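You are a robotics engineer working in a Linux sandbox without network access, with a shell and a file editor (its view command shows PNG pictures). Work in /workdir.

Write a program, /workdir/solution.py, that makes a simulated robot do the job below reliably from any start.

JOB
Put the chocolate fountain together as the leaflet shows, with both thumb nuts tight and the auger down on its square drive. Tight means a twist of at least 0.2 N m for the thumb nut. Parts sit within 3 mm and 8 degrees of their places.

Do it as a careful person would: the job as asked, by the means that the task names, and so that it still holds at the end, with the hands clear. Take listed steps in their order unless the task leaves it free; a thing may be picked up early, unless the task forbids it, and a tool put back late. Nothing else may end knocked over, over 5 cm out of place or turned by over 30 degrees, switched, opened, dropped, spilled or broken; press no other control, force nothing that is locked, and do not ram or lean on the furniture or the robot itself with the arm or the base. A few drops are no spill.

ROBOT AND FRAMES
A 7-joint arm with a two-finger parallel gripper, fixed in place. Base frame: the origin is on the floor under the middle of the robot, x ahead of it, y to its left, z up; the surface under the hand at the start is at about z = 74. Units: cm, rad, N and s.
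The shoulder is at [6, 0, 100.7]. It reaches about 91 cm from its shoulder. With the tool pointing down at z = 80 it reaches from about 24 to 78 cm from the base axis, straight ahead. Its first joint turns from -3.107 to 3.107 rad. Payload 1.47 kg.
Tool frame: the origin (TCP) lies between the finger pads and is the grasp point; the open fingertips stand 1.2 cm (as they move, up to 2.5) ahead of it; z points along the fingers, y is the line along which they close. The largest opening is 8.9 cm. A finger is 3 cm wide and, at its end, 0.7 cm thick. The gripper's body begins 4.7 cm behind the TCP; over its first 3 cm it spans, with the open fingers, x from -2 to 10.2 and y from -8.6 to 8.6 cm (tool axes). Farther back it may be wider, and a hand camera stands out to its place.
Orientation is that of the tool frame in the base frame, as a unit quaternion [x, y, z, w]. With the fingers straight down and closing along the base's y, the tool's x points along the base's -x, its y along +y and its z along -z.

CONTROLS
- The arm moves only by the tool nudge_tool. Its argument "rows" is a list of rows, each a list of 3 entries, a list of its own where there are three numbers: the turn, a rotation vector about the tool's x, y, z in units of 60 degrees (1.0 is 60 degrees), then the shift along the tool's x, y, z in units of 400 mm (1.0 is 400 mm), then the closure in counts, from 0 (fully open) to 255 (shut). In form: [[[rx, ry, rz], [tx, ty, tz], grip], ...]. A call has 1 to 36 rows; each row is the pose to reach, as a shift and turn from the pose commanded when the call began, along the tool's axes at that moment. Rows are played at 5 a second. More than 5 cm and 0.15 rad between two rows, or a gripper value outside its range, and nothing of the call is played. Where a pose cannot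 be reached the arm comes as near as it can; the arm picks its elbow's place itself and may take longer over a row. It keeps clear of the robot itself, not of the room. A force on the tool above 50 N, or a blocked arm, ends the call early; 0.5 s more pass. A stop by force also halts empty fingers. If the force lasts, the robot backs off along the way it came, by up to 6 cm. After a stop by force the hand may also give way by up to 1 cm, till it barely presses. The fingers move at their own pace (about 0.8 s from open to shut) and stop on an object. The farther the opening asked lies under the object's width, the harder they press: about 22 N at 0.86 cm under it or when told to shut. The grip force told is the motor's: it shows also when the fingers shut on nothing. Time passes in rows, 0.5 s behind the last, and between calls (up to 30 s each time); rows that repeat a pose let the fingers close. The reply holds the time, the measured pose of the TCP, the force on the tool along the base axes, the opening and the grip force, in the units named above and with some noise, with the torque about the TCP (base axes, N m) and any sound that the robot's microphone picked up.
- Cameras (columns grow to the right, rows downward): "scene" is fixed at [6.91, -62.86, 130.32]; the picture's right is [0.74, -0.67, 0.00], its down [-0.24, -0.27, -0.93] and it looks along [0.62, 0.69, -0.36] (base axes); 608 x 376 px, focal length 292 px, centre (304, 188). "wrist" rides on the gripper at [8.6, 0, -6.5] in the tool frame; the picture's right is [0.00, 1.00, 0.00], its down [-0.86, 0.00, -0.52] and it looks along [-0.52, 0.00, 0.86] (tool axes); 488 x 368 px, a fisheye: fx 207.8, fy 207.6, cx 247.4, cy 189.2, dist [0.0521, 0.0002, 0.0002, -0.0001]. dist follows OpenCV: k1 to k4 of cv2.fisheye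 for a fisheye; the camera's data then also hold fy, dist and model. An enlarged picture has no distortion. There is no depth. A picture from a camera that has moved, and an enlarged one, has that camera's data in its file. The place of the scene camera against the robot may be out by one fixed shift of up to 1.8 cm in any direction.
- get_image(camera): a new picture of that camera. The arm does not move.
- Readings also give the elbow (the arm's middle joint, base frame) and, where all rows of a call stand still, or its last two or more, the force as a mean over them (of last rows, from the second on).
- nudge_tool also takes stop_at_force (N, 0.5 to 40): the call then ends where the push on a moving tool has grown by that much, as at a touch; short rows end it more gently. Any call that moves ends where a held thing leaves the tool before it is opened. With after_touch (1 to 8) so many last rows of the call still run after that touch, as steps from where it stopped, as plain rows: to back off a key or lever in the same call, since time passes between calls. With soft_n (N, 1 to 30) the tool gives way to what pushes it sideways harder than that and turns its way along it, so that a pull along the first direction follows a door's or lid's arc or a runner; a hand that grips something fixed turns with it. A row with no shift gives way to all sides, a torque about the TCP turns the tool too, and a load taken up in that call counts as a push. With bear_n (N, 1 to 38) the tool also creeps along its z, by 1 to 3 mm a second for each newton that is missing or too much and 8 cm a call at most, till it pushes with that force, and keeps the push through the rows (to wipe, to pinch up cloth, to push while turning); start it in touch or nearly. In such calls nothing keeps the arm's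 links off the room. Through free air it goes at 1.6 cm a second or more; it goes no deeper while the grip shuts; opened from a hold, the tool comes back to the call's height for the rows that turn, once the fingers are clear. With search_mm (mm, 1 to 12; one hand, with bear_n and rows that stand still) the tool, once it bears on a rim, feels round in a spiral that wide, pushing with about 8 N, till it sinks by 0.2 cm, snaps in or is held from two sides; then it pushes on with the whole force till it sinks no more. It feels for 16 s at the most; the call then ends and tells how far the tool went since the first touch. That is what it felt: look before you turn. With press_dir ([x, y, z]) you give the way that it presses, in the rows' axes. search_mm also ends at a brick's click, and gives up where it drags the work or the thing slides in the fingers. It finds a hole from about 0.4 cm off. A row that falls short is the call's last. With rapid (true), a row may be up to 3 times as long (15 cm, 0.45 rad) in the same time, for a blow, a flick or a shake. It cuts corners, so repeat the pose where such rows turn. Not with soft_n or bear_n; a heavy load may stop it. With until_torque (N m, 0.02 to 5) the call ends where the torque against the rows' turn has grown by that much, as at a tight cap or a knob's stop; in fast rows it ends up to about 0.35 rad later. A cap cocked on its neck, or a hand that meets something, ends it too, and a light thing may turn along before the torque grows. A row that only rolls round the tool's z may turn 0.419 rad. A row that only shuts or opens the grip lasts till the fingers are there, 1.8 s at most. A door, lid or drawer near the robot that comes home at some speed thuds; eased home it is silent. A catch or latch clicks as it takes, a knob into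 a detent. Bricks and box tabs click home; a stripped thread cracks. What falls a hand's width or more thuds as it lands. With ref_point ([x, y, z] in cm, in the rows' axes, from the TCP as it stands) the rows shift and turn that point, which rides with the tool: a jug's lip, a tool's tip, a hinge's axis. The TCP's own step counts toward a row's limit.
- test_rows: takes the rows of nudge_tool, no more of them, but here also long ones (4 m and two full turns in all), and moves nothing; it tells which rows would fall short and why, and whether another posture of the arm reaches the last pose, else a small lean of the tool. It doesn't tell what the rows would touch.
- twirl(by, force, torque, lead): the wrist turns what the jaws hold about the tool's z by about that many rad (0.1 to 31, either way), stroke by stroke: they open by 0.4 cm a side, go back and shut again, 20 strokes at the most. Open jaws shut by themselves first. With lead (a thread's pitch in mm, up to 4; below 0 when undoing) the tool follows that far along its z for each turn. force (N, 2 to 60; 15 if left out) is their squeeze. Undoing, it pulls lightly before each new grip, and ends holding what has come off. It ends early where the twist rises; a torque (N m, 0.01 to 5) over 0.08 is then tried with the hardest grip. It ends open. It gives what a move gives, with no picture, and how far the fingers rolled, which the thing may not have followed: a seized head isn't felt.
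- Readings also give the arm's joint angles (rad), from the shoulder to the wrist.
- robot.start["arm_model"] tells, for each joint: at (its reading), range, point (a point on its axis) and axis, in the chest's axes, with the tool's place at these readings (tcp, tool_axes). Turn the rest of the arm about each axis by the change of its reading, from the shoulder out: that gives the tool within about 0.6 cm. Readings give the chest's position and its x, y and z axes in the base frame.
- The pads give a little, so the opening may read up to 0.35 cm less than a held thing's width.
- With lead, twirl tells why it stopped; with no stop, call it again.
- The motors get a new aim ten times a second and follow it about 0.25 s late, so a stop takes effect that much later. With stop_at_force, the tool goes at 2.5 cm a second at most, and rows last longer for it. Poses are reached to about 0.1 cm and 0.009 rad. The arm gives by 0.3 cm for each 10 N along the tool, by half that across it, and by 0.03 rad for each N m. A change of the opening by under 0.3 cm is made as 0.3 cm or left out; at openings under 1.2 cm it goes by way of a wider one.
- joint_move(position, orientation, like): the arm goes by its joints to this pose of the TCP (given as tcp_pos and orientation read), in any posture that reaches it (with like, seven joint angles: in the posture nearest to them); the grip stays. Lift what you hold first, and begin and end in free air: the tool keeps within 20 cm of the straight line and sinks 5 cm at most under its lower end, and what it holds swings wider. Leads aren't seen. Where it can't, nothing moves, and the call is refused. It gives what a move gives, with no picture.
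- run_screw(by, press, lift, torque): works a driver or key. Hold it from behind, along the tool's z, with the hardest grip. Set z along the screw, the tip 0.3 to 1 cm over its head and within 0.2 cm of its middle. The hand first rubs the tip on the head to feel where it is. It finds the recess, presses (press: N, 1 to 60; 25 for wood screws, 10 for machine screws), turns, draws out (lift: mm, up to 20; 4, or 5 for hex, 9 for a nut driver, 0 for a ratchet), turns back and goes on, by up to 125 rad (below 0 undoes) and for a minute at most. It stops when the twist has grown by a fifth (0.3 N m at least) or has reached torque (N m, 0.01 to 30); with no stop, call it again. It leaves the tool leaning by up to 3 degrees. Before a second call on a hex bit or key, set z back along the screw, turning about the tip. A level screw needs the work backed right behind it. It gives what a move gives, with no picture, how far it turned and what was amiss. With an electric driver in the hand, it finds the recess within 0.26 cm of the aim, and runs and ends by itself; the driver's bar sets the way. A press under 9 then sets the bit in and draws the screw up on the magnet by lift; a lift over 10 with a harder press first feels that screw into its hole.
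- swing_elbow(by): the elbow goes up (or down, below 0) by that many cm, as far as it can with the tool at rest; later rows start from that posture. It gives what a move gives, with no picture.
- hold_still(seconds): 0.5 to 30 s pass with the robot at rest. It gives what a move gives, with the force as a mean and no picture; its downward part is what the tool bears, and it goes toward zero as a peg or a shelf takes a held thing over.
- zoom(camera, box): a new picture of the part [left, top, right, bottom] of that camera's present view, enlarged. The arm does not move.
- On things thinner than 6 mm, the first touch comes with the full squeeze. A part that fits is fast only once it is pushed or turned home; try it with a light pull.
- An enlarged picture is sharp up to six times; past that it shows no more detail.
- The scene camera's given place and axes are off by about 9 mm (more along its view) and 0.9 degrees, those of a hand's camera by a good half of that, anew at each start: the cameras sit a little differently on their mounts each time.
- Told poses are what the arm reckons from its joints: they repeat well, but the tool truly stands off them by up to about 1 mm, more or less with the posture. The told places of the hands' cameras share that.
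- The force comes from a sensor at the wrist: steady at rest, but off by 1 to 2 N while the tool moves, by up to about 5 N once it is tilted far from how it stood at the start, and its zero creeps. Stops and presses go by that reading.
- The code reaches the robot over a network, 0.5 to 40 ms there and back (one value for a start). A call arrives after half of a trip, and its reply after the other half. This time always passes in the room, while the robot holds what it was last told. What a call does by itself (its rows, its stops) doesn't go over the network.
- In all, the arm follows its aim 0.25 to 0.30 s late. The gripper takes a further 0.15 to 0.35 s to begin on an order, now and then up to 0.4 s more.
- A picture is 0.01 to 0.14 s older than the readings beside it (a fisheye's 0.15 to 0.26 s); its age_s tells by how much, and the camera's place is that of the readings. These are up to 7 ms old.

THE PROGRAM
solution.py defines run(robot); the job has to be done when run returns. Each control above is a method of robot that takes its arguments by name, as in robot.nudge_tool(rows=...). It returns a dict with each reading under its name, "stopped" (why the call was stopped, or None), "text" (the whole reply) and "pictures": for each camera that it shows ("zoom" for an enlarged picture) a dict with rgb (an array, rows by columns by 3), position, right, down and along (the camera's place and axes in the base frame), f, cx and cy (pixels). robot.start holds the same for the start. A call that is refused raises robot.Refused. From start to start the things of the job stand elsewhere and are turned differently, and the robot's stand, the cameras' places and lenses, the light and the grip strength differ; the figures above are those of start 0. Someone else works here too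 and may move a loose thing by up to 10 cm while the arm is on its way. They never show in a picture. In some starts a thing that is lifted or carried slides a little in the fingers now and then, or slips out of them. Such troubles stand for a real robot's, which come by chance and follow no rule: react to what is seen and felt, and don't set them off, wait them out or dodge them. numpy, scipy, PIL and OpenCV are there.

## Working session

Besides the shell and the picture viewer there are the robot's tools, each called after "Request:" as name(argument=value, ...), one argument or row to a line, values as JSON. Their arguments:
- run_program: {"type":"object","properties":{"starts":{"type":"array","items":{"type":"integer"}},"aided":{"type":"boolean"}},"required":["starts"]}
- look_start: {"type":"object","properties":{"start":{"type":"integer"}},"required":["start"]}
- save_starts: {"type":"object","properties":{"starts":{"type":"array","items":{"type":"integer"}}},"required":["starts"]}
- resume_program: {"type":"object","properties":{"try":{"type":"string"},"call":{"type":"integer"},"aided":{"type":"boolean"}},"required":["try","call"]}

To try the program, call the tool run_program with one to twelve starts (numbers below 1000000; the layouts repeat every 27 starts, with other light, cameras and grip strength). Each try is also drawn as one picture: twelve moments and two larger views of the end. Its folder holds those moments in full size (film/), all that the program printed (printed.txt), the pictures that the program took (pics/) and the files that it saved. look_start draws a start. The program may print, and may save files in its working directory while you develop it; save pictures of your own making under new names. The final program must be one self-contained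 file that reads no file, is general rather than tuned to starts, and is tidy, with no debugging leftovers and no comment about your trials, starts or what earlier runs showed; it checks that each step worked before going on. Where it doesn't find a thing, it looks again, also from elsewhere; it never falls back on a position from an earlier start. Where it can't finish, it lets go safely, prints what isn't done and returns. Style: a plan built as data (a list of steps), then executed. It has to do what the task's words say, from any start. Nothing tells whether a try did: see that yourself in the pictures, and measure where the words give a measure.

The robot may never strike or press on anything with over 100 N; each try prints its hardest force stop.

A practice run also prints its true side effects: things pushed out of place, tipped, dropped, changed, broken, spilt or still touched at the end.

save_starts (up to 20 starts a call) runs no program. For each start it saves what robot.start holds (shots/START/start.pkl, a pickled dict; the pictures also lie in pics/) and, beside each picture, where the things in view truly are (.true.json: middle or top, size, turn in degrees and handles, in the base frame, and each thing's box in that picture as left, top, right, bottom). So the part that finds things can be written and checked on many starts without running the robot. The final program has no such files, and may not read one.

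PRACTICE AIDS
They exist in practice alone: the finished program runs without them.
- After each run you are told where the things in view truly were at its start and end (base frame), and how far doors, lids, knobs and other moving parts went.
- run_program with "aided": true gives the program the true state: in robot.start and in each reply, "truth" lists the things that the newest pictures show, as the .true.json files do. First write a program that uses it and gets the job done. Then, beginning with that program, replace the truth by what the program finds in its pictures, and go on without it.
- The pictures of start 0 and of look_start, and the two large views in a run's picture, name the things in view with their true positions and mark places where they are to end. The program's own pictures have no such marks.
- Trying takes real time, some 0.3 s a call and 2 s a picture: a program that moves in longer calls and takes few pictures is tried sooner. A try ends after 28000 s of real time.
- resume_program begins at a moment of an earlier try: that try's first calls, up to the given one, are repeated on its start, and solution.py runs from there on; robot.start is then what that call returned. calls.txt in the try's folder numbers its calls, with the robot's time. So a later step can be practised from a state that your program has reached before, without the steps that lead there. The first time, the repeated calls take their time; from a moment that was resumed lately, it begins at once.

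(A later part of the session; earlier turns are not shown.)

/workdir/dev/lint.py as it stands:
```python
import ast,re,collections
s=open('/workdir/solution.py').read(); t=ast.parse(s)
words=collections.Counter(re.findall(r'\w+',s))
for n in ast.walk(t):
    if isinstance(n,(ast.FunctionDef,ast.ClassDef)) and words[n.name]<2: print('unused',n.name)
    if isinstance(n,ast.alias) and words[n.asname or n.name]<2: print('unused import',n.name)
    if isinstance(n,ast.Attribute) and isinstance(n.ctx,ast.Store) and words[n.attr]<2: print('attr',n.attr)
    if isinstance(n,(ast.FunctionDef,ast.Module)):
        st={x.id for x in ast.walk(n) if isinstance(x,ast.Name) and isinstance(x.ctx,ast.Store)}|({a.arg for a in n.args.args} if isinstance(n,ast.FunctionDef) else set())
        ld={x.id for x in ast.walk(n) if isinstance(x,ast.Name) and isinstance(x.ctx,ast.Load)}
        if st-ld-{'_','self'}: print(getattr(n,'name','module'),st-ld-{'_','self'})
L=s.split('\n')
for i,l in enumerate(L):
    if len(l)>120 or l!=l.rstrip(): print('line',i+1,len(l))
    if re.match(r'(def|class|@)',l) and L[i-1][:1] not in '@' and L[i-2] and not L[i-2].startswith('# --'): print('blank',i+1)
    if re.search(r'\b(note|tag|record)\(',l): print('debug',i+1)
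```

View /workdir/runs/031_start527/film.png

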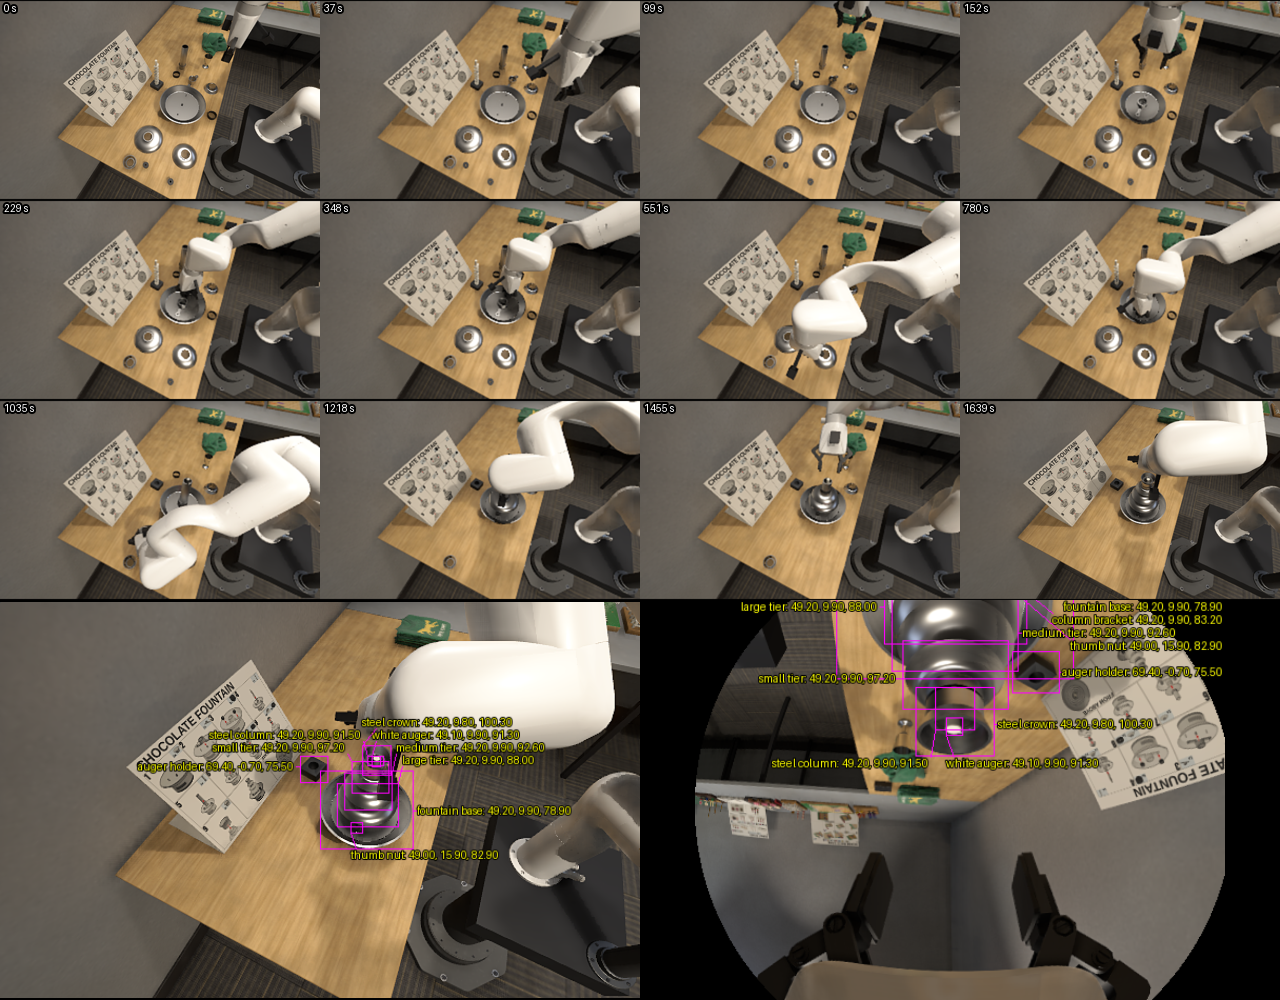

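```bash
cd /workdir; ls runs/031_start527/film; ls runs/031_start527/pics | tail -12; for d in runs/030_start* runs/031_start*; do echo "== $d"; cat $d/printed.txt; grep -n -i twirl $d/calls.txt | cut -c1-260; done
```

```text
00_0s.png
01_37s.png
02_99s.png
03_152s.png
04_229s.png
05_348s.png
06_551s.png
07_780s.png
08_1035s.png
09_1218s.png
10_1455s.png
11_1639s.png
580_zoom.json
580_zoom.png
590_wrist.json
590_wrist.png
591_zoom.json
591_zoom.png
592_zoom.json
592_zoom.png
599_wrist.json
599_wrist.png
600_zoom.json
600_zoom.png
== runs/030_start20
bracket: it is not where it was thought to be
column: it slipped out of the fingers
large tier: it is not seen between the fingers
The fountain is assembled.
180:180 374.9 s twirl
182:182 386.2 s twirl
184:184 397.5 s twirl
186:186 409.0 s twirl
188:188 420.3 s twirl
190:190 432.1 s twirl
192:192 443.6 s twirl
194:194 455.0 s twirl
196:196 466.3 s twirl
198:198 477.3 s twirl
200:200 488.6 s twirl
202:202 500.1 s twirl
204:204 511.7 s twirl
206:206 523.3 s twirl
208:208 534.5 s twirl
210:210 545.8 s twirl
212:212 557.1 s twirl
214:214 568.4 s twirl
216:216 579.6 s twirl
218:218 590.9 s twirl
220:220 602.2 s twirl
222:222 613.4 s twirl
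224:224 624.7 s twirl
226:226 636.3 s twirl
228:228 647.6 s twirl
230:230 668.2 s twirl
232:232 683.4 s twirl
272:272 776.1 s twirl
274:274 787.4 s twirl
276:276 799.0 s twirl
278:278 809.9 s twirl
280:280 821.2 s twirl
282:282 832.8 s twirl
284:284 844.0 s twirl
286:286 855.3 s twirl
288:288 866.6 s twirl
290:290 877.6 s twirl
292:292 889.1 s twirl
294:294 900.4 s twirl
296:296 911.7 s twirl
298:298 923.3 s twirl
300:300 934.5 s twirl
302:302 945.8 s twirl
304:304 957.1 s twirl
306:306 969.0 s twirl
308:308 980.2 s twirl
310:310 991.5 s twirl
312:312 1002.5 s twirl
314:314 1013.8 s twirl
316:316 1025.0 s twirl
318:318 1036.0 s twirl
320:320 1047.3 s twirl
322:322 1059.8 s twirl
324:324 1076.0 s twirl
== runs/030_start21
thumb nut: it slipped out of the fingers
The fountain is assembled.
108:108 235.7 s twirl
110:110 247.2 s twirl
112:112 258.5 s twirl
114:114 269.8 s twirl
116:116 281.0 s twirl
118:118 292.1 s twirl
120:120 303.3 s twirl
122:122 314.6 s twirl
124:124 325.8 s twirl
126:126 336.7 s twirl
128:128 347.9 s twirl
130:130 359.2 s twirl
132:132 370.1 s twirl
134:134 381.3 s twirl
136:136 392.6 s twirl
138:138 404.1 s twirl
140:140 415.3 s twirl
142:142 426.5 s twirl
144:144 437.9 s twirl
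146:146 449.1 s twirl
148:148 460.2 s twirl
150:150 471.4 s twirl
152:152 482.7 s twirl
154:154 493.9 s twirl
156:156 505.1 s twirl
158:158 521.5 s twirl
266:266 759.2 s twirl
268:268 770.4 s twirl
270:270 781.6 s twirl
272:272 793.2 s twirl
274:274 804.7 s twirl
276:276 816.0 s twirl
278:278 827.2 s twirl
280:280 838.5 s twirl
282:282 849.4 s twirl
284:284 860.6 s twirl
286:286 871.9 s twirl
288:288 883.1 s twirl
290:290 894.0 s twirl
292:292 905.3 s twirl
294:294 916.5 s twirl
296:296 928.0 s twirl
298:298 939.2 s twirl
300:300 950.6 s twirl
302:302 961.5 s twirl
304:304 972.7 s twirl
306:306 984.0 s twirl
308:308 995.2 s twirl
310:310 1006.1 s twirl
312:312 1017.3 s twirl
314:314 1028.9 s twirl
316:316 1045.3 s twirl
== runs/030_start22
The fountain is assembled.
107:107 226.7 s twirl
109:109 237.4 s twirl
111:111 248.5 s twirl
113:113 259.6 s twirl
115:115 270.3 s twirl
117:117 281.4 s twirl
119:119 292.7 s twirl
121:121 303.5 s twirl
123:123 314.5 s twirl
125:125 325.6 s twirl
127:127 336.6 s twirl
129:129 347.7 s twirl
131:131 358.8 s twirl
133:133 369.8 s twirl
135:135 380.9 s twirl
137:137 391.6 s twirl
139:139 402.4 s twirl
141:141 413.5 s twirl
143:143 424.6 s twirl
145:145 435.3 s twirl
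147:147 446.4 s twirl
149:149 457.4 s twirl
151:151 468.5 s twirl
153:153 479.2 s twirl
155:155 490.4 s twirl
157:157 506.9 s twirl
197:197 599.8 s twirl
199:199 610.8 s twirl
201:201 621.9 s twirl
203:203 632.6 s twirl
205:205 643.7 s twirl
207:207 654.7 s twirl
209:209 665.8 s twirl
211:211 676.5 s twirl
213:213 687.3 s twirl
215:215 698.3 s twirl
217:217 709.4 s twirl
219:219 720.4 s twirl
221:221 731.5 s twirl
223:223 742.5 s twirl
225:225 754.2 s twirl
227:227 765.4 s twirl
229:229 776.4 s twirl
231:231 787.6 s twirl
233:233 798.6 s twirl
235:235 810.0 s twirl
237:237 821.4 s twirl
239:239 832.4 s twirl
241:241 843.2 s twirl
243:243 854.2 s twirl
245:245 872.6 s twirl
== runs/030_start23
thumb nut: the fingers did not close on it
small tier: it slipped out of the fingers
The fountain is assembled.
173:173 381.7 s twirl
175:175 393.2 s twirl
177:177 404.3 s twirl
179:179 415.5 s twirl
181:181 426.6 s twirl
183:183 437.8 s twirl
185:185 449.3 s twirl
187:187 460.4 s twirl
189:189 471.3 s twirl
191:191 483.1 s twirl
193:193 494.2 s twirl
195:195 505.4 s twirl
197:197 516.9 s twirl
199:199 528.0 s twirl
201:201 539.2 s twirl
203:203 550.7 s twirl
205:205 561.8 s twirl
207:207 573.7 s twirl
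209:209 585.2 s twirl
211:211 596.3 s twirl
213:213 607.5 s twirl
215:215 618.6 s twirl
217:217 630.1 s twirl
219:219 641.3 s twirl
221:221 652.4 s twirl
223:223 670.7 s twirl
263:263 764.7 s twirl
265:265 775.9 s twirl
267:267 787.0 s twirl
269:269 798.5 s twirl
271:271 810.0 s twirl
273:273 821.1 s twirl
275:275 832.3 s twirl
277:277 843.8 s twirl
279:279 854.9 s twirl
281:281 866.4 s twirl
283:283 877.9 s twirl
285:285 889.3 s twirl
287:287 900.6 s twirl
289:289 911.8 s twirl
291:291 922.9 s twirl
293:293 934.4 s twirl
295:295 945.9 s twirl
297:297 957.2 s twirl
299:299 968.7 s twirl
301:301 980.1 s twirl
303:303 991.3 s twirl
305:305 1002.5 s twirl
307:307 1013.6 s twirl
309:309 1025.1 s twirl
311:311 1036.6 s twirl
313:313 1052.8 s twirl
== runs/030_start24
spacer: it slipped out of the fingers
small tier: it slipped out of the fingers
The fountain is assembled.
111:111 238.3 s twirl
113:113 249.7 s twirl
115:115 261.4 s twirl
117:117 272.5 s twirl
119:119 283.9 s twirl
121:121 295.3 s twirl
123:123 306.4 s twirl
125:125 317.4 s twirl
127:127 328.6 s twirl
129:129 339.9 s twirl
131:131 351.1 s twirl
133:133 362.4 s twirl
135:135 373.8 s twirl
137:137 385.2 s twirl
139:139 396.1 s twirl
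141:141 407.2 s twirl
143:143 418.6 s twirl
145:145 429.7 s twirl
147:147 440.8 s twirl
149:149 451.9 s twirl
151:151 463.0 s twirl
153:153 474.1 s twirl
155:155 485.2 s twirl
157:157 496.0 s twirl
159:159 507.2 s twirl
161:161 526.2 s twirl
205:205 624.1 s twirl
207:207 635.2 s twirl
209:209 646.3 s twirl
211:211 657.4 s twirl
213:213 668.5 s twirl
215:215 679.3 s twirl
217:217 690.4 s twirl
219:219 701.3 s twirl
221:221 712.1 s twirl
223:223 723.2 s twirl
225:225 734.3 s twirl
227:227 745.4 s twirl
229:229 756.2 s twirl
231:231 767.3 s twirl
233:233 778.4 s twirl
235:235 789.2 s twirl
237:237 800.0 s twirl
239:239 811.1 s twirl
241:241 822.2 s twirl
243:243 833.3 s twirl
245:245 844.4 s twirl
247:247 855.2 s twirl
249:249 866.3 s twirl
251:251 877.4 s twirl
253:253 888.5 s twirl
255:255 905.1 s twirl
== runs/030_start25
The fountain is assembled.
112:112 239.6 s twirl
114:114 250.8 s twirl
116:116 262.0 s twirl
118:118 273.2 s twirl
120:120 284.7 s twirl
122:122 295.9 s twirl
124:124 307.4 s twirl
126:126 318.3 s twirl
128:128 329.5 s twirl
130:130 340.4 s twirl
132:132 351.6 s twirl
134:134 362.8 s twirl
136:136 374.0 s twirl
138:138 385.2 s twirl
140:140 396.1 s twirl
142:142 407.0 s twirl
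144:144 418.2 s twirl
146:146 429.1 s twirl
148:148 440.6 s twirl
150:150 451.5 s twirl
152:152 462.6 s twirl
154:154 473.8 s twirl
156:156 485.0 s twirl
158:158 496.3 s twirl
160:160 516.0 s twirl
200:200 615.7 s twirl
202:202 626.9 s twirl
204:204 638.1 s twirl
206:206 649.3 s twirl
208:208 660.5 s twirl
210:210 672.0 s twirl
212:212 683.2 s twirl
214:214 694.1 s twirl
216:216 705.2 s twirl
218:218 716.4 s twirl
220:220 727.6 s twirl
222:222 738.8 s twirl
224:224 750.3 s twirl
226:226 761.5 s twirl
228:228 772.5 s twirl
230:230 783.4 s twirl
232:232 794.6 s twirl
234:234 806.1 s twirl
236:236 817.3 s twirl
238:238 828.5 s twirl
240:240 839.7 s twirl
242:242 850.9 s twirl
244:244 862.1 s twirl
246:246 873.3 s twirl
248:248 893.1 s twirl
== runs/030_start26
bracket: the fingers did not close on it
The fountain is assembled.
173:173 374.1 s twirl
175:175 385.5 s twirl
177:177 396.6 s twirl
179:179 407.7 s twirl
181:181 418.5 s twirl
183:183 429.4 s twirl
185:185 440.5 s twirl
187:187 451.4 s twirl
189:189 462.2 s twirl
191:191 473.3 s twirl
193:193 484.1 s twirl
195:195 494.9 s twirl
197:197 506.0 s twirl
199:199 517.2 s twirl
201:201 528.6 s twirl
203:203 539.4 s twirl
205:205 550.5 s twirl
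207:207 561.6 s twirl
209:209 572.5 s twirl
211:211 583.3 s twirl
213:213 594.4 s twirl
215:215 605.2 s twirl
217:217 616.0 s twirl
219:219 627.1 s twirl
221:221 638.2 s twirl
223:223 654.5 s twirl
263:263 745.8 s twirl
265:265 757.2 s twirl
267:267 768.3 s twirl
269:269 779.1 s twirl
271:271 790.2 s twirl
273:273 801.6 s twirl
275:275 813.1 s twirl
277:277 824.2 s twirl
279:279 835.3 s twirl
281:281 846.4 s twirl
283:283 857.8 s twirl
285:285 868.9 s twirl
287:287 879.7 s twirl
289:289 890.8 s twirl
291:291 901.9 s twirl
293:293 913.0 s twirl
295:295 924.5 s twirl
297:297 935.7 s twirl
299:299 946.8 s twirl
301:301 957.6 s twirl
303:303 968.7 s twirl
305:305 979.5 s twirl
307:307 990.7 s twirl
309:309 1001.8 s twirl
311:311 1012.9 s twirl
313:313 1031.6 s twirl
== runs/031_start203
thumb nut: the fingers did not close on it
The fountain is assembled.
177:177 376.4 s twirl
179:179 387.4 s twirl
181:181 398.6 s twirl
183:183 409.7 s twirl
185:185 420.9 s twirl
187:187 432.0 s twirl
189:189 443.2 s twirl
191:191 454.3 s twirl
193:193 465.5 s twirl
195:195 476.6 s twirl
197:197 488.1 s twirl
199:199 499.2 s twirl
201:201 510.7 s twirl
203:203 522.1 s twirl
205:205 533.0 s twirl
207:207 544.1 s twirl
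209:209 555.5 s twirl
211:211 566.6 s twirl
213:213 577.8 s twirl
215:215 588.6 s twirl
217:217 600.1 s twirl
219:219 611.0 s twirl
221:221 622.1 s twirl
223:223 633.3 s twirl
225:225 644.5 s twirl
227:227 661.2 s twirl
267:267 753.0 s twirl
269:269 763.9 s twirl
271:271 774.8 s twirl
273:273 786.2 s twirl
275:275 797.7 s twirl
277:277 808.8 s twirl
279:279 820.6 s twirl
281:281 831.7 s twirl
283:283 842.9 s twirl
285:285 854.0 s twirl
287:287 865.2 s twirl
289:289 876.3 s twirl
291:291 887.5 s twirl
293:293 898.8 s twirl
295:295 909.6 s twirl
297:297 920.8 s twirl
299:299 931.9 s twirl
301:301 943.1 s twirl
303:303 954.2 s twirl
305:305 965.4 s twirl
307:307 976.8 s twirl
309:309 988.0 s twirl
311:311 999.1 s twirl
313:313 1010.3 s twirl
315:315 1021.5 s twirl
317:317 1041.1 s twirl
== runs/031_start309
The fountain is assembled.
115:115 244.2 s twirl
117:117 255.2 s twirl
119:119 266.2 s twirl
121:121 277.3 s twirl
123:123 288.6 s twirl
125:125 299.6 s twirl
127:127 310.6 s twirl
129:129 321.7 s twirl
131:131 332.7 s twirl
133:133 343.4 s twirl
135:135 354.3 s twirl
137:137 365.6 s twirl
139:139 376.6 s twirl
141:141 387.6 s twirl
143:143 398.7 s twirl
145:145 409.7 s twirl
147:147 420.7 s twirl
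149:149 431.7 s twirl
151:151 442.7 s twirl
153:153 453.7 s twirl
155:155 464.7 s twirl
157:157 475.4 s twirl
159:159 486.4 s twirl
161:161 497.7 s twirl
163:163 508.7 s twirl
165:165 525.1 s twirl
209:209 619.2 s twirl
211:211 630.2 s twirl
213:213 641.2 s twirl
215:215 652.2 s twirl
217:217 663.6 s twirl
219:219 674.6 s twirl
221:221 685.6 s twirl
223:223 696.6 s twirl
225:225 707.6 s twirl
227:227 719.0 s twirl
229:229 729.7 s twirl
231:231 740.7 s twirl
233:233 751.7 s twirl
235:235 763.1 s twirl
237:237 774.1 s twirl
239:239 785.1 s twirl
241:241 796.4 s twirl
243:243 807.4 s twirl
245:245 818.4 s twirl
247:247 829.1 s twirl
249:249 840.4 s twirl
251:251 851.7 s twirl
253:253 862.4 s twirl
255:255 873.7 s twirl
257:257 885.0 s twirl
259:259 905.2 s twirl
== runs/031_start415
spacer: the fingers did not close on it
medium tier: it slipped out of the fingers
crown: it slipped out of the fingers
The fountain is assembled.
137:137 287.1 s twirl
139:139 298.2 s twirl
141:141 309.6 s twirl
143:143 320.7 s twirl
145:145 331.8 s twirl
147:147 343.2 s twirl
149:149 354.1 s twirl
151:151 365.5 s twirl
153:153 376.9 s twirl
155:155 388.2 s twirl
157:157 399.3 s twirl
159:159 410.1 s twirl
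161:161 420.9 s twirl
163:163 432.0 s twirl
165:165 442.8 s twirl
167:167 453.9 s twirl
169:169 465.1 s twirl
171:171 476.5 s twirl
173:173 487.6 s twirl
175:175 498.7 s twirl
177:177 510.1 s twirl
179:179 521.1 s twirl
181:181 531.9 s twirl
183:183 543.0 s twirl
185:185 554.1 s twirl
187:187 574.7 s twirl
189:189 589.9 s twirl
228:228 680.9 s twirl
230:230 691.7 s twirl
232:232 702.8 s twirl
234:234 713.9 s twirl
236:236 725.0 s twirl
238:238 735.9 s twirl
240:240 747.3 s twirl
242:242 758.4 s twirl
244:244 769.2 s twirl
246:246 780.3 s twirl
248:248 791.4 s twirl
250:250 802.5 s twirl
252:252 813.9 s twirl
254:254 824.9 s twirl
256:256 836.0 s twirl
258:258 847.2 s twirl
260:260 858.5 s twirl
262:262 869.6 s twirl
264:264 880.7 s twirl
266:266 892.4 s twirl
268:268 903.5 s twirl
270:270 914.6 s twirl
272:272 925.4 s twirl
274:274 936.5 s twirl
276:276 947.6 s twirl
278:278 964.0 s twirl
== runs/031_start527
spacer: it slipped out of the fingers
The fountain is assembled.
107:107 236.6 s twirl
109:109 247.8 s twirl
111:111 259.0 s twirl
113:113 270.1 s twirl
115:115 281.2 s twirl
117:117 292.5 s twirl
119:119 303.6 s twirl
121:121 314.8 s twirl
123:123 326.3 s twirl
125:125 337.1 s twirl
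127:127 348.4 s twirl
129:129 359.8 s twirl
131:131 370.6 s twirl
133:133 381.8 s twirl
135:135 392.9 s twirl
137:137 404.0 s twirl
139:139 415.5 s twirl
141:141 426.6 s twirl
143:143 437.9 s twirl
145:145 449.4 s twirl
147:147 460.5 s twirl
149:149 471.8 s twirl
151:151 482.9 s twirl
153:153 494.0 s twirl
155:155 510.4 s twirl
195:195 601.9 s twirl
197:197 613.1 s twirl
199:199 624.5 s twirl
201:201 635.3 s twirl
203:203 646.8 s twirl
205:205 657.9 s twirl
207:207 668.7 s twirl
209:209 679.9 s twirl
211:211 691.0 s twirl
213:213 702.2 s twirl
215:215 713.6 s twirl
217:217 724.7 s twirl
219:219 735.9 s twirl
221:221 747.0 s twirl
223:223 758.2 s twirl
225:225 769.3 s twirl
227:227 780.1 s twirl
229:229 791.7 s twirl
231:231 803.0 s twirl
233:233 814.5 s twirl
235:235 825.3 s twirl
237:237 836.4 s twirl
239:239 847.7 s twirl
241:241 858.8 s twirl
243:243 874.7 s twirl
== runs/031_start634
column: it slipped out of the fingers
The fountain is assembled.
108:108 237.6 s twirl
110:110 248.5 s twirl
112:112 259.6 s twirl
114:114 271.1 s twirl
116:116 282.2 s twirl
118:118 293.0 s twirl
120:120 304.2 s twirl
122:122 315.0 s twirl
124:124 326.2 s twirl
126:126 337.4 s twirl
128:128 348.5 s twirl
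130:130 359.7 s twirl
132:132 371.2 s twirl
134:134 382.0 s twirl
136:136 393.2 s twirl
138:138 404.3 s twirl
140:140 415.4 s twirl
142:142 426.5 s twirl
144:144 437.6 s twirl
146:146 448.5 s twirl
148:148 459.4 s twirl
150:150 470.5 s twirl
152:152 482.0 s twirl
154:154 493.1 s twirl
156:156 504.6 s twirl
158:158 522.9 s twirl
198:198 621.4 s twirl
200:200 632.5 s twirl
202:202 644.0 s twirl
204:204 654.8 s twirl
206:206 665.6 s twirl
208:208 676.8 s twirl
210:210 687.9 s twirl
212:212 699.4 s twirl
214:214 710.5 s twirl
216:216 721.6 s twirl
218:218 732.8 s twirl
220:220 743.9 s twirl
222:222 755.1 s twirl
224:224 765.9 s twirl
226:226 776.7 s twirl
228:228 788.2 s twirl
230:230 799.0 s twirl
232:232 810.5 s twirl
234:234 821.3 s twirl
236:236 832.4 s twirl
238:238 843.6 s twirl
240:240 855.3 s twirl
242:242 866.4 s twirl
244:244 877.6 s twirl
246:246 888.7 s twirl
248:248 909.9 s twirl
250:250 925.2 s twirl
```

```bash
cd /workdir; sed -n 243,345p runs/031_start527/calls.txt | grep -v nudge | head -60; ls runs/031_start527/pics | grep png | awk -F_ '$1>=255 && $1<=390' | tr '\n' ' '
python - <<'E'
from PIL import Image, ImageDraw
import glob
ds=sorted(glob.glob('/workdir/runs/030_start*'))+sorted(glob.glob('/workdir/runs/031_start*'))
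W,H=480,300
m=Image.new('RGB',(W*4,H*3))
for i,d in enumerate(ds):
    f=sorted(glob.glob(d+'/film/*.png'))[-1]
    im=Image.open(f).convert('RGB').resize((W,H))
    ImageDraw.Draw(im).text((5,20),d.split('/')[-1],fill='yellow')
    m.paste(im,((i%4)*W,(i//4)*H))
m.save('/tmp/ends12.png')
E
```

```text
243 874.7 s twirl
246 878.5 s get_image
247 878.5 s zoom
249 889.6 s joint_move
252 896.5 s get_image
253 896.5 s zoom
254 896.5 s zoom
264 914.4 s get_image
265 914.4 s zoom
266 914.4 s zoom
267 914.4 s zoom
269 924.4 s get_image
270 924.4 s zoom
271 924.4 s zoom
272 924.5 s zoom
278 941.9 s get_image
279 941.9 s zoom
280 941.9 s zoom
282 951.4 s joint_move
285 960.4 s get_image
286 960.4 s zoom
287 960.5 s zoom
297 979.6 s get_image
298 979.7 s zoom
299 979.7 s zoom
300 979.7 s zoom
307 1008.7 s get_image
308 1008.7 s zoom
309 1008.8 s zoom
311 1021.6 s joint_move
314 1034.8 s get_image
315 1034.8 s zoom
316 1034.8 s zoom
325 1052.6 s get_image
326 1052.6 s zoom
327 1052.6 s zoom
328 1052.7 s zoom
335 1081.4 s get_image
336 1081.5 s zoom
337 1081.5 s zoom
339 1096.2 s joint_move
342 1109.8 s get_image
343 1109.8 s zoom
292_wrist.png 293_zoom.png 298_wrist.png 299_zoom.png 300_zoom.png 310_wrist.png 311_zoom.png 312_zoom.png 313_zoom.png 316_wrist.png 317_zoom.png 318_zoom.png 319_zoom.png 325_wrist.png 326_zoom.png 327_zoom.png 332_wrist.png 333_zoom.png 334_zoom.png 345_wrist.png 346_zoom.png 347_zoom.png 348_zoom.png 355_wrist.png 356_zoom.png 357_zoom.png 363_wrist.png 364_zoom.png 365_zoom.png 374_wrist.png 375_zoom.png 376_zoom.png 377_zoom.png 384_wrist.png 385_zoom.png 386_zoom.png 
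```

View /tmp/ends12.png

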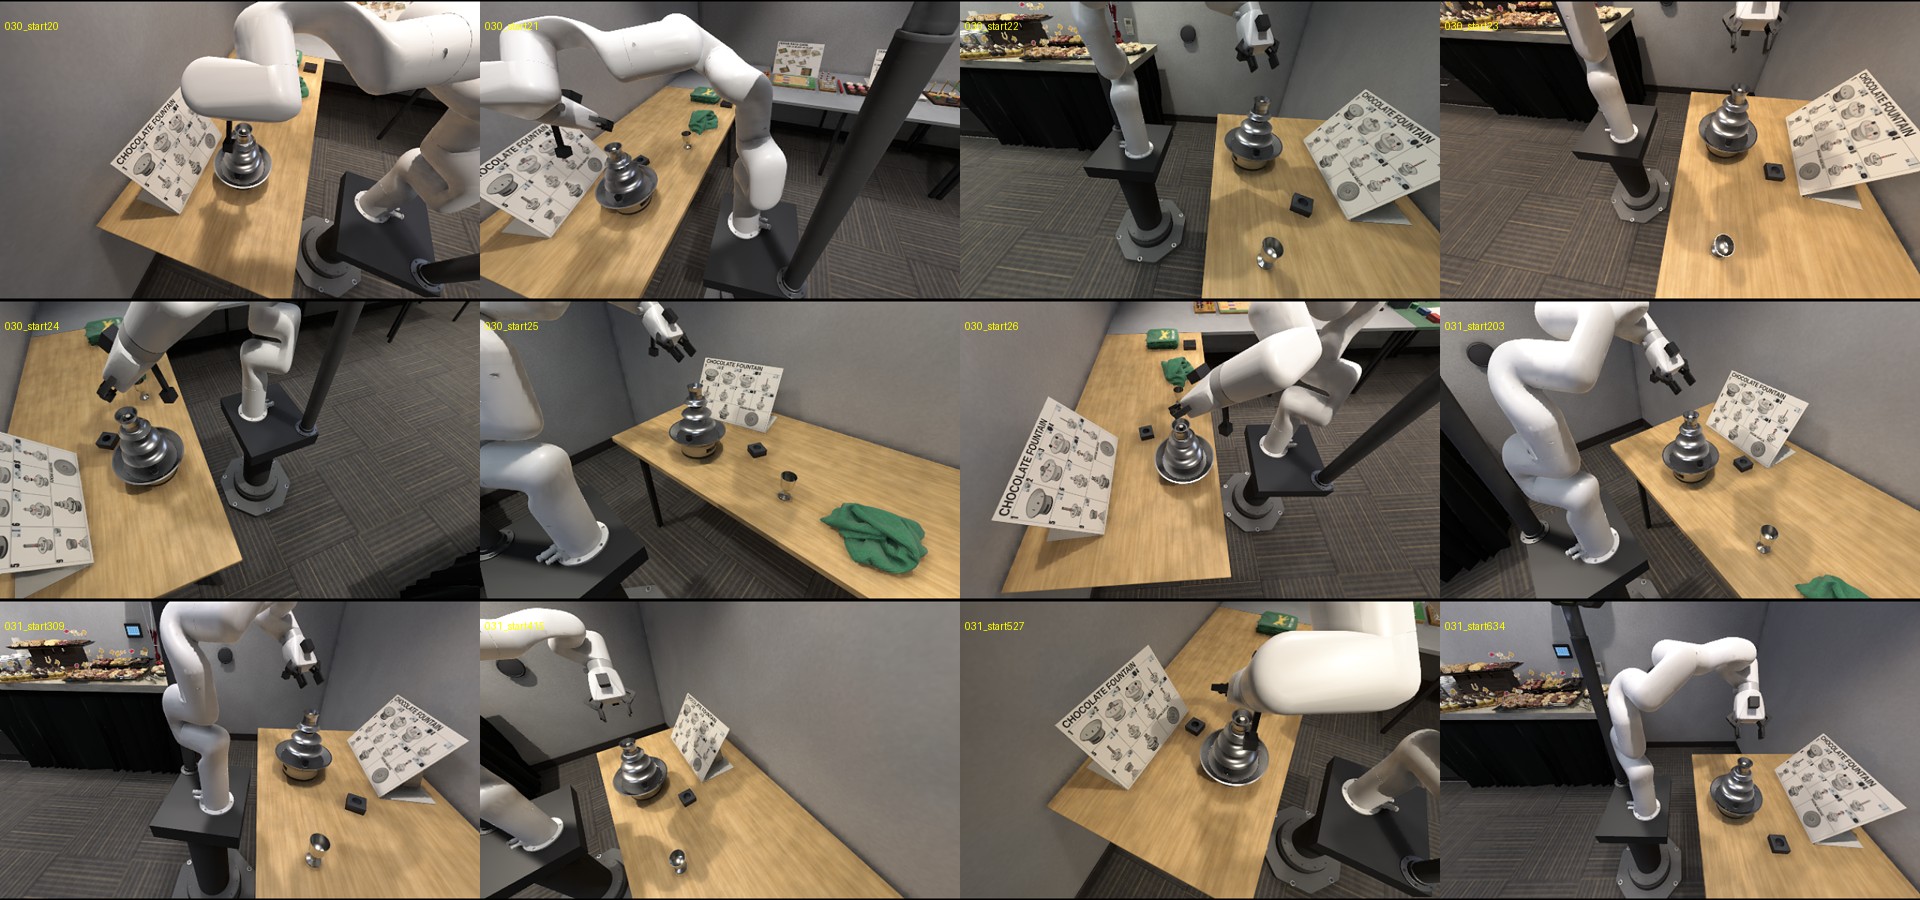

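```bash
cd /workdir; python - <<'E'
from PIL import Image
d='/workdir/runs/031_start527/pics/'
fs=['292_wrist.png','293_zoom.png','310_wrist.png','325_wrist.png','345_wrist.png','355_wrist.png']
W,H=600,452
m=Image.new('RGB',(W*3,H*2))
for i,f in enumerate(fs):
    m.paste(Image.open(d+f).convert('RGB').resize((W,H)),((i%3)*W,(i//3)*H))
m.save('/tmp/nuts527.png')
E
md5sum solution.py runs/031_start527/solution.py; python dev/lint.py; grep -n -i -E "open\(|pickle|truth|imwrite|\.save\(" solution.py
```

```text
2d9fe1958bc8c7d68074b23da020eabf  solution.py
2d9fe1958bc8c7d68074b23da020eabf  runs/031_start527/solution.py
module {'depth', 'pitches', 'solids', 'fitted', 'foot', 'spans', 'action', 'by_foot', 'gap', 'bearings', 'bulk', 'by_top'}
unused run
lines {'eye'}
lines {'eye'}
```

View /tmp/nuts527.png

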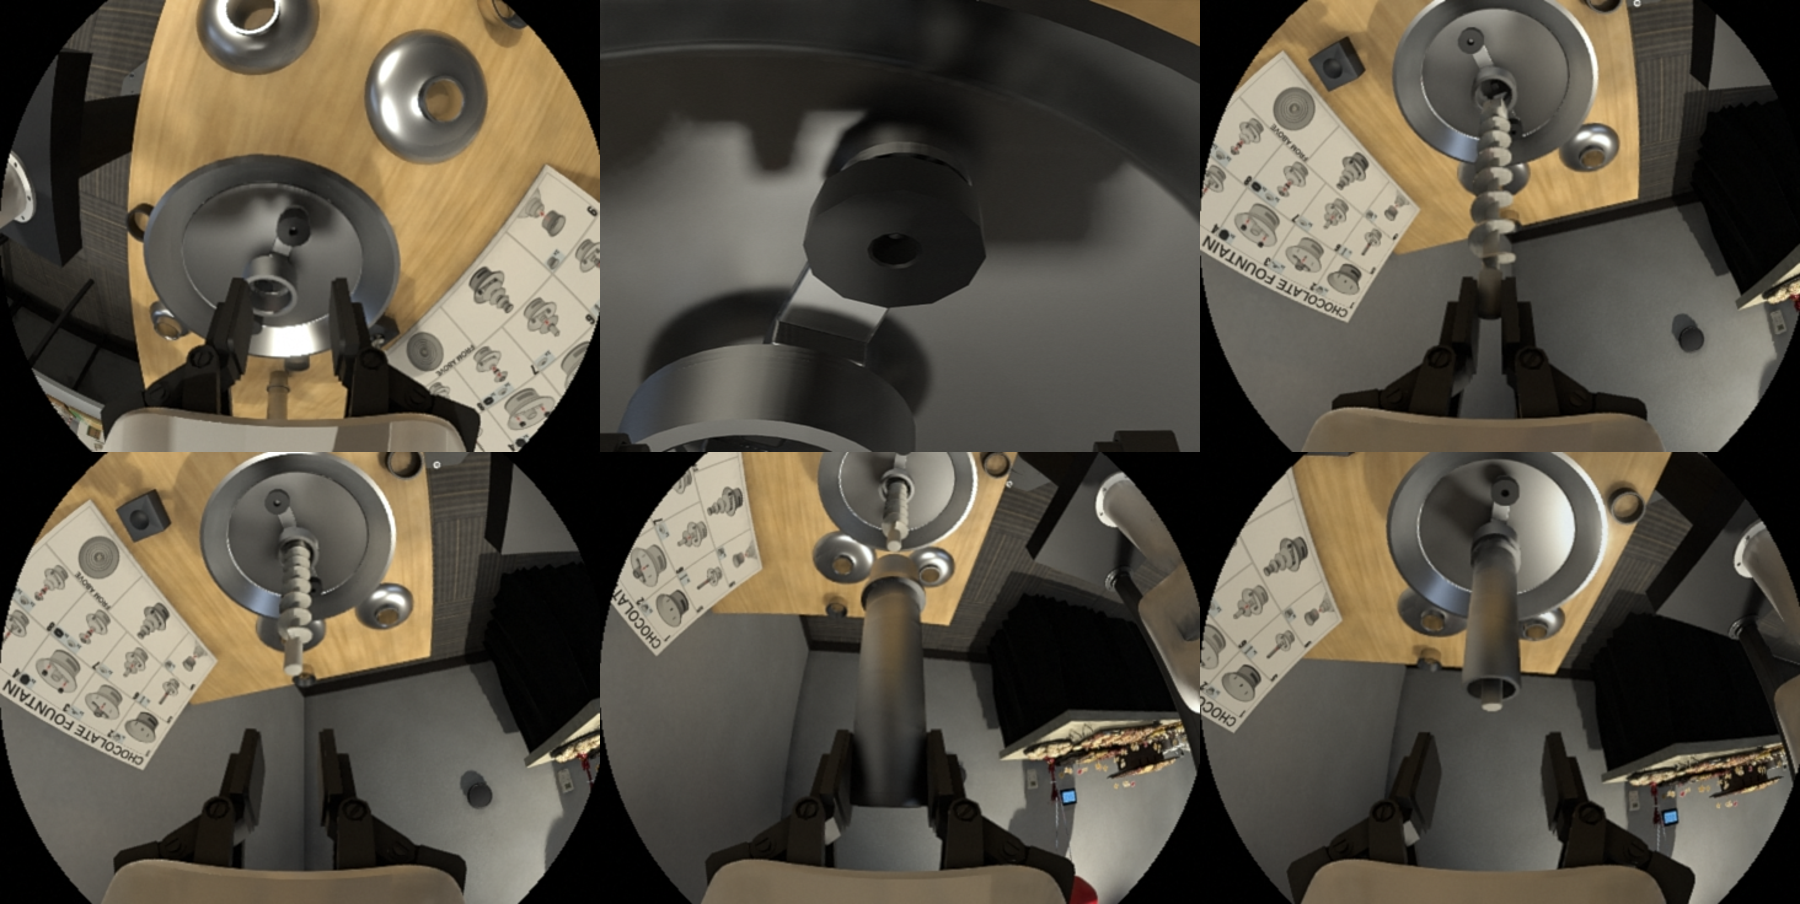

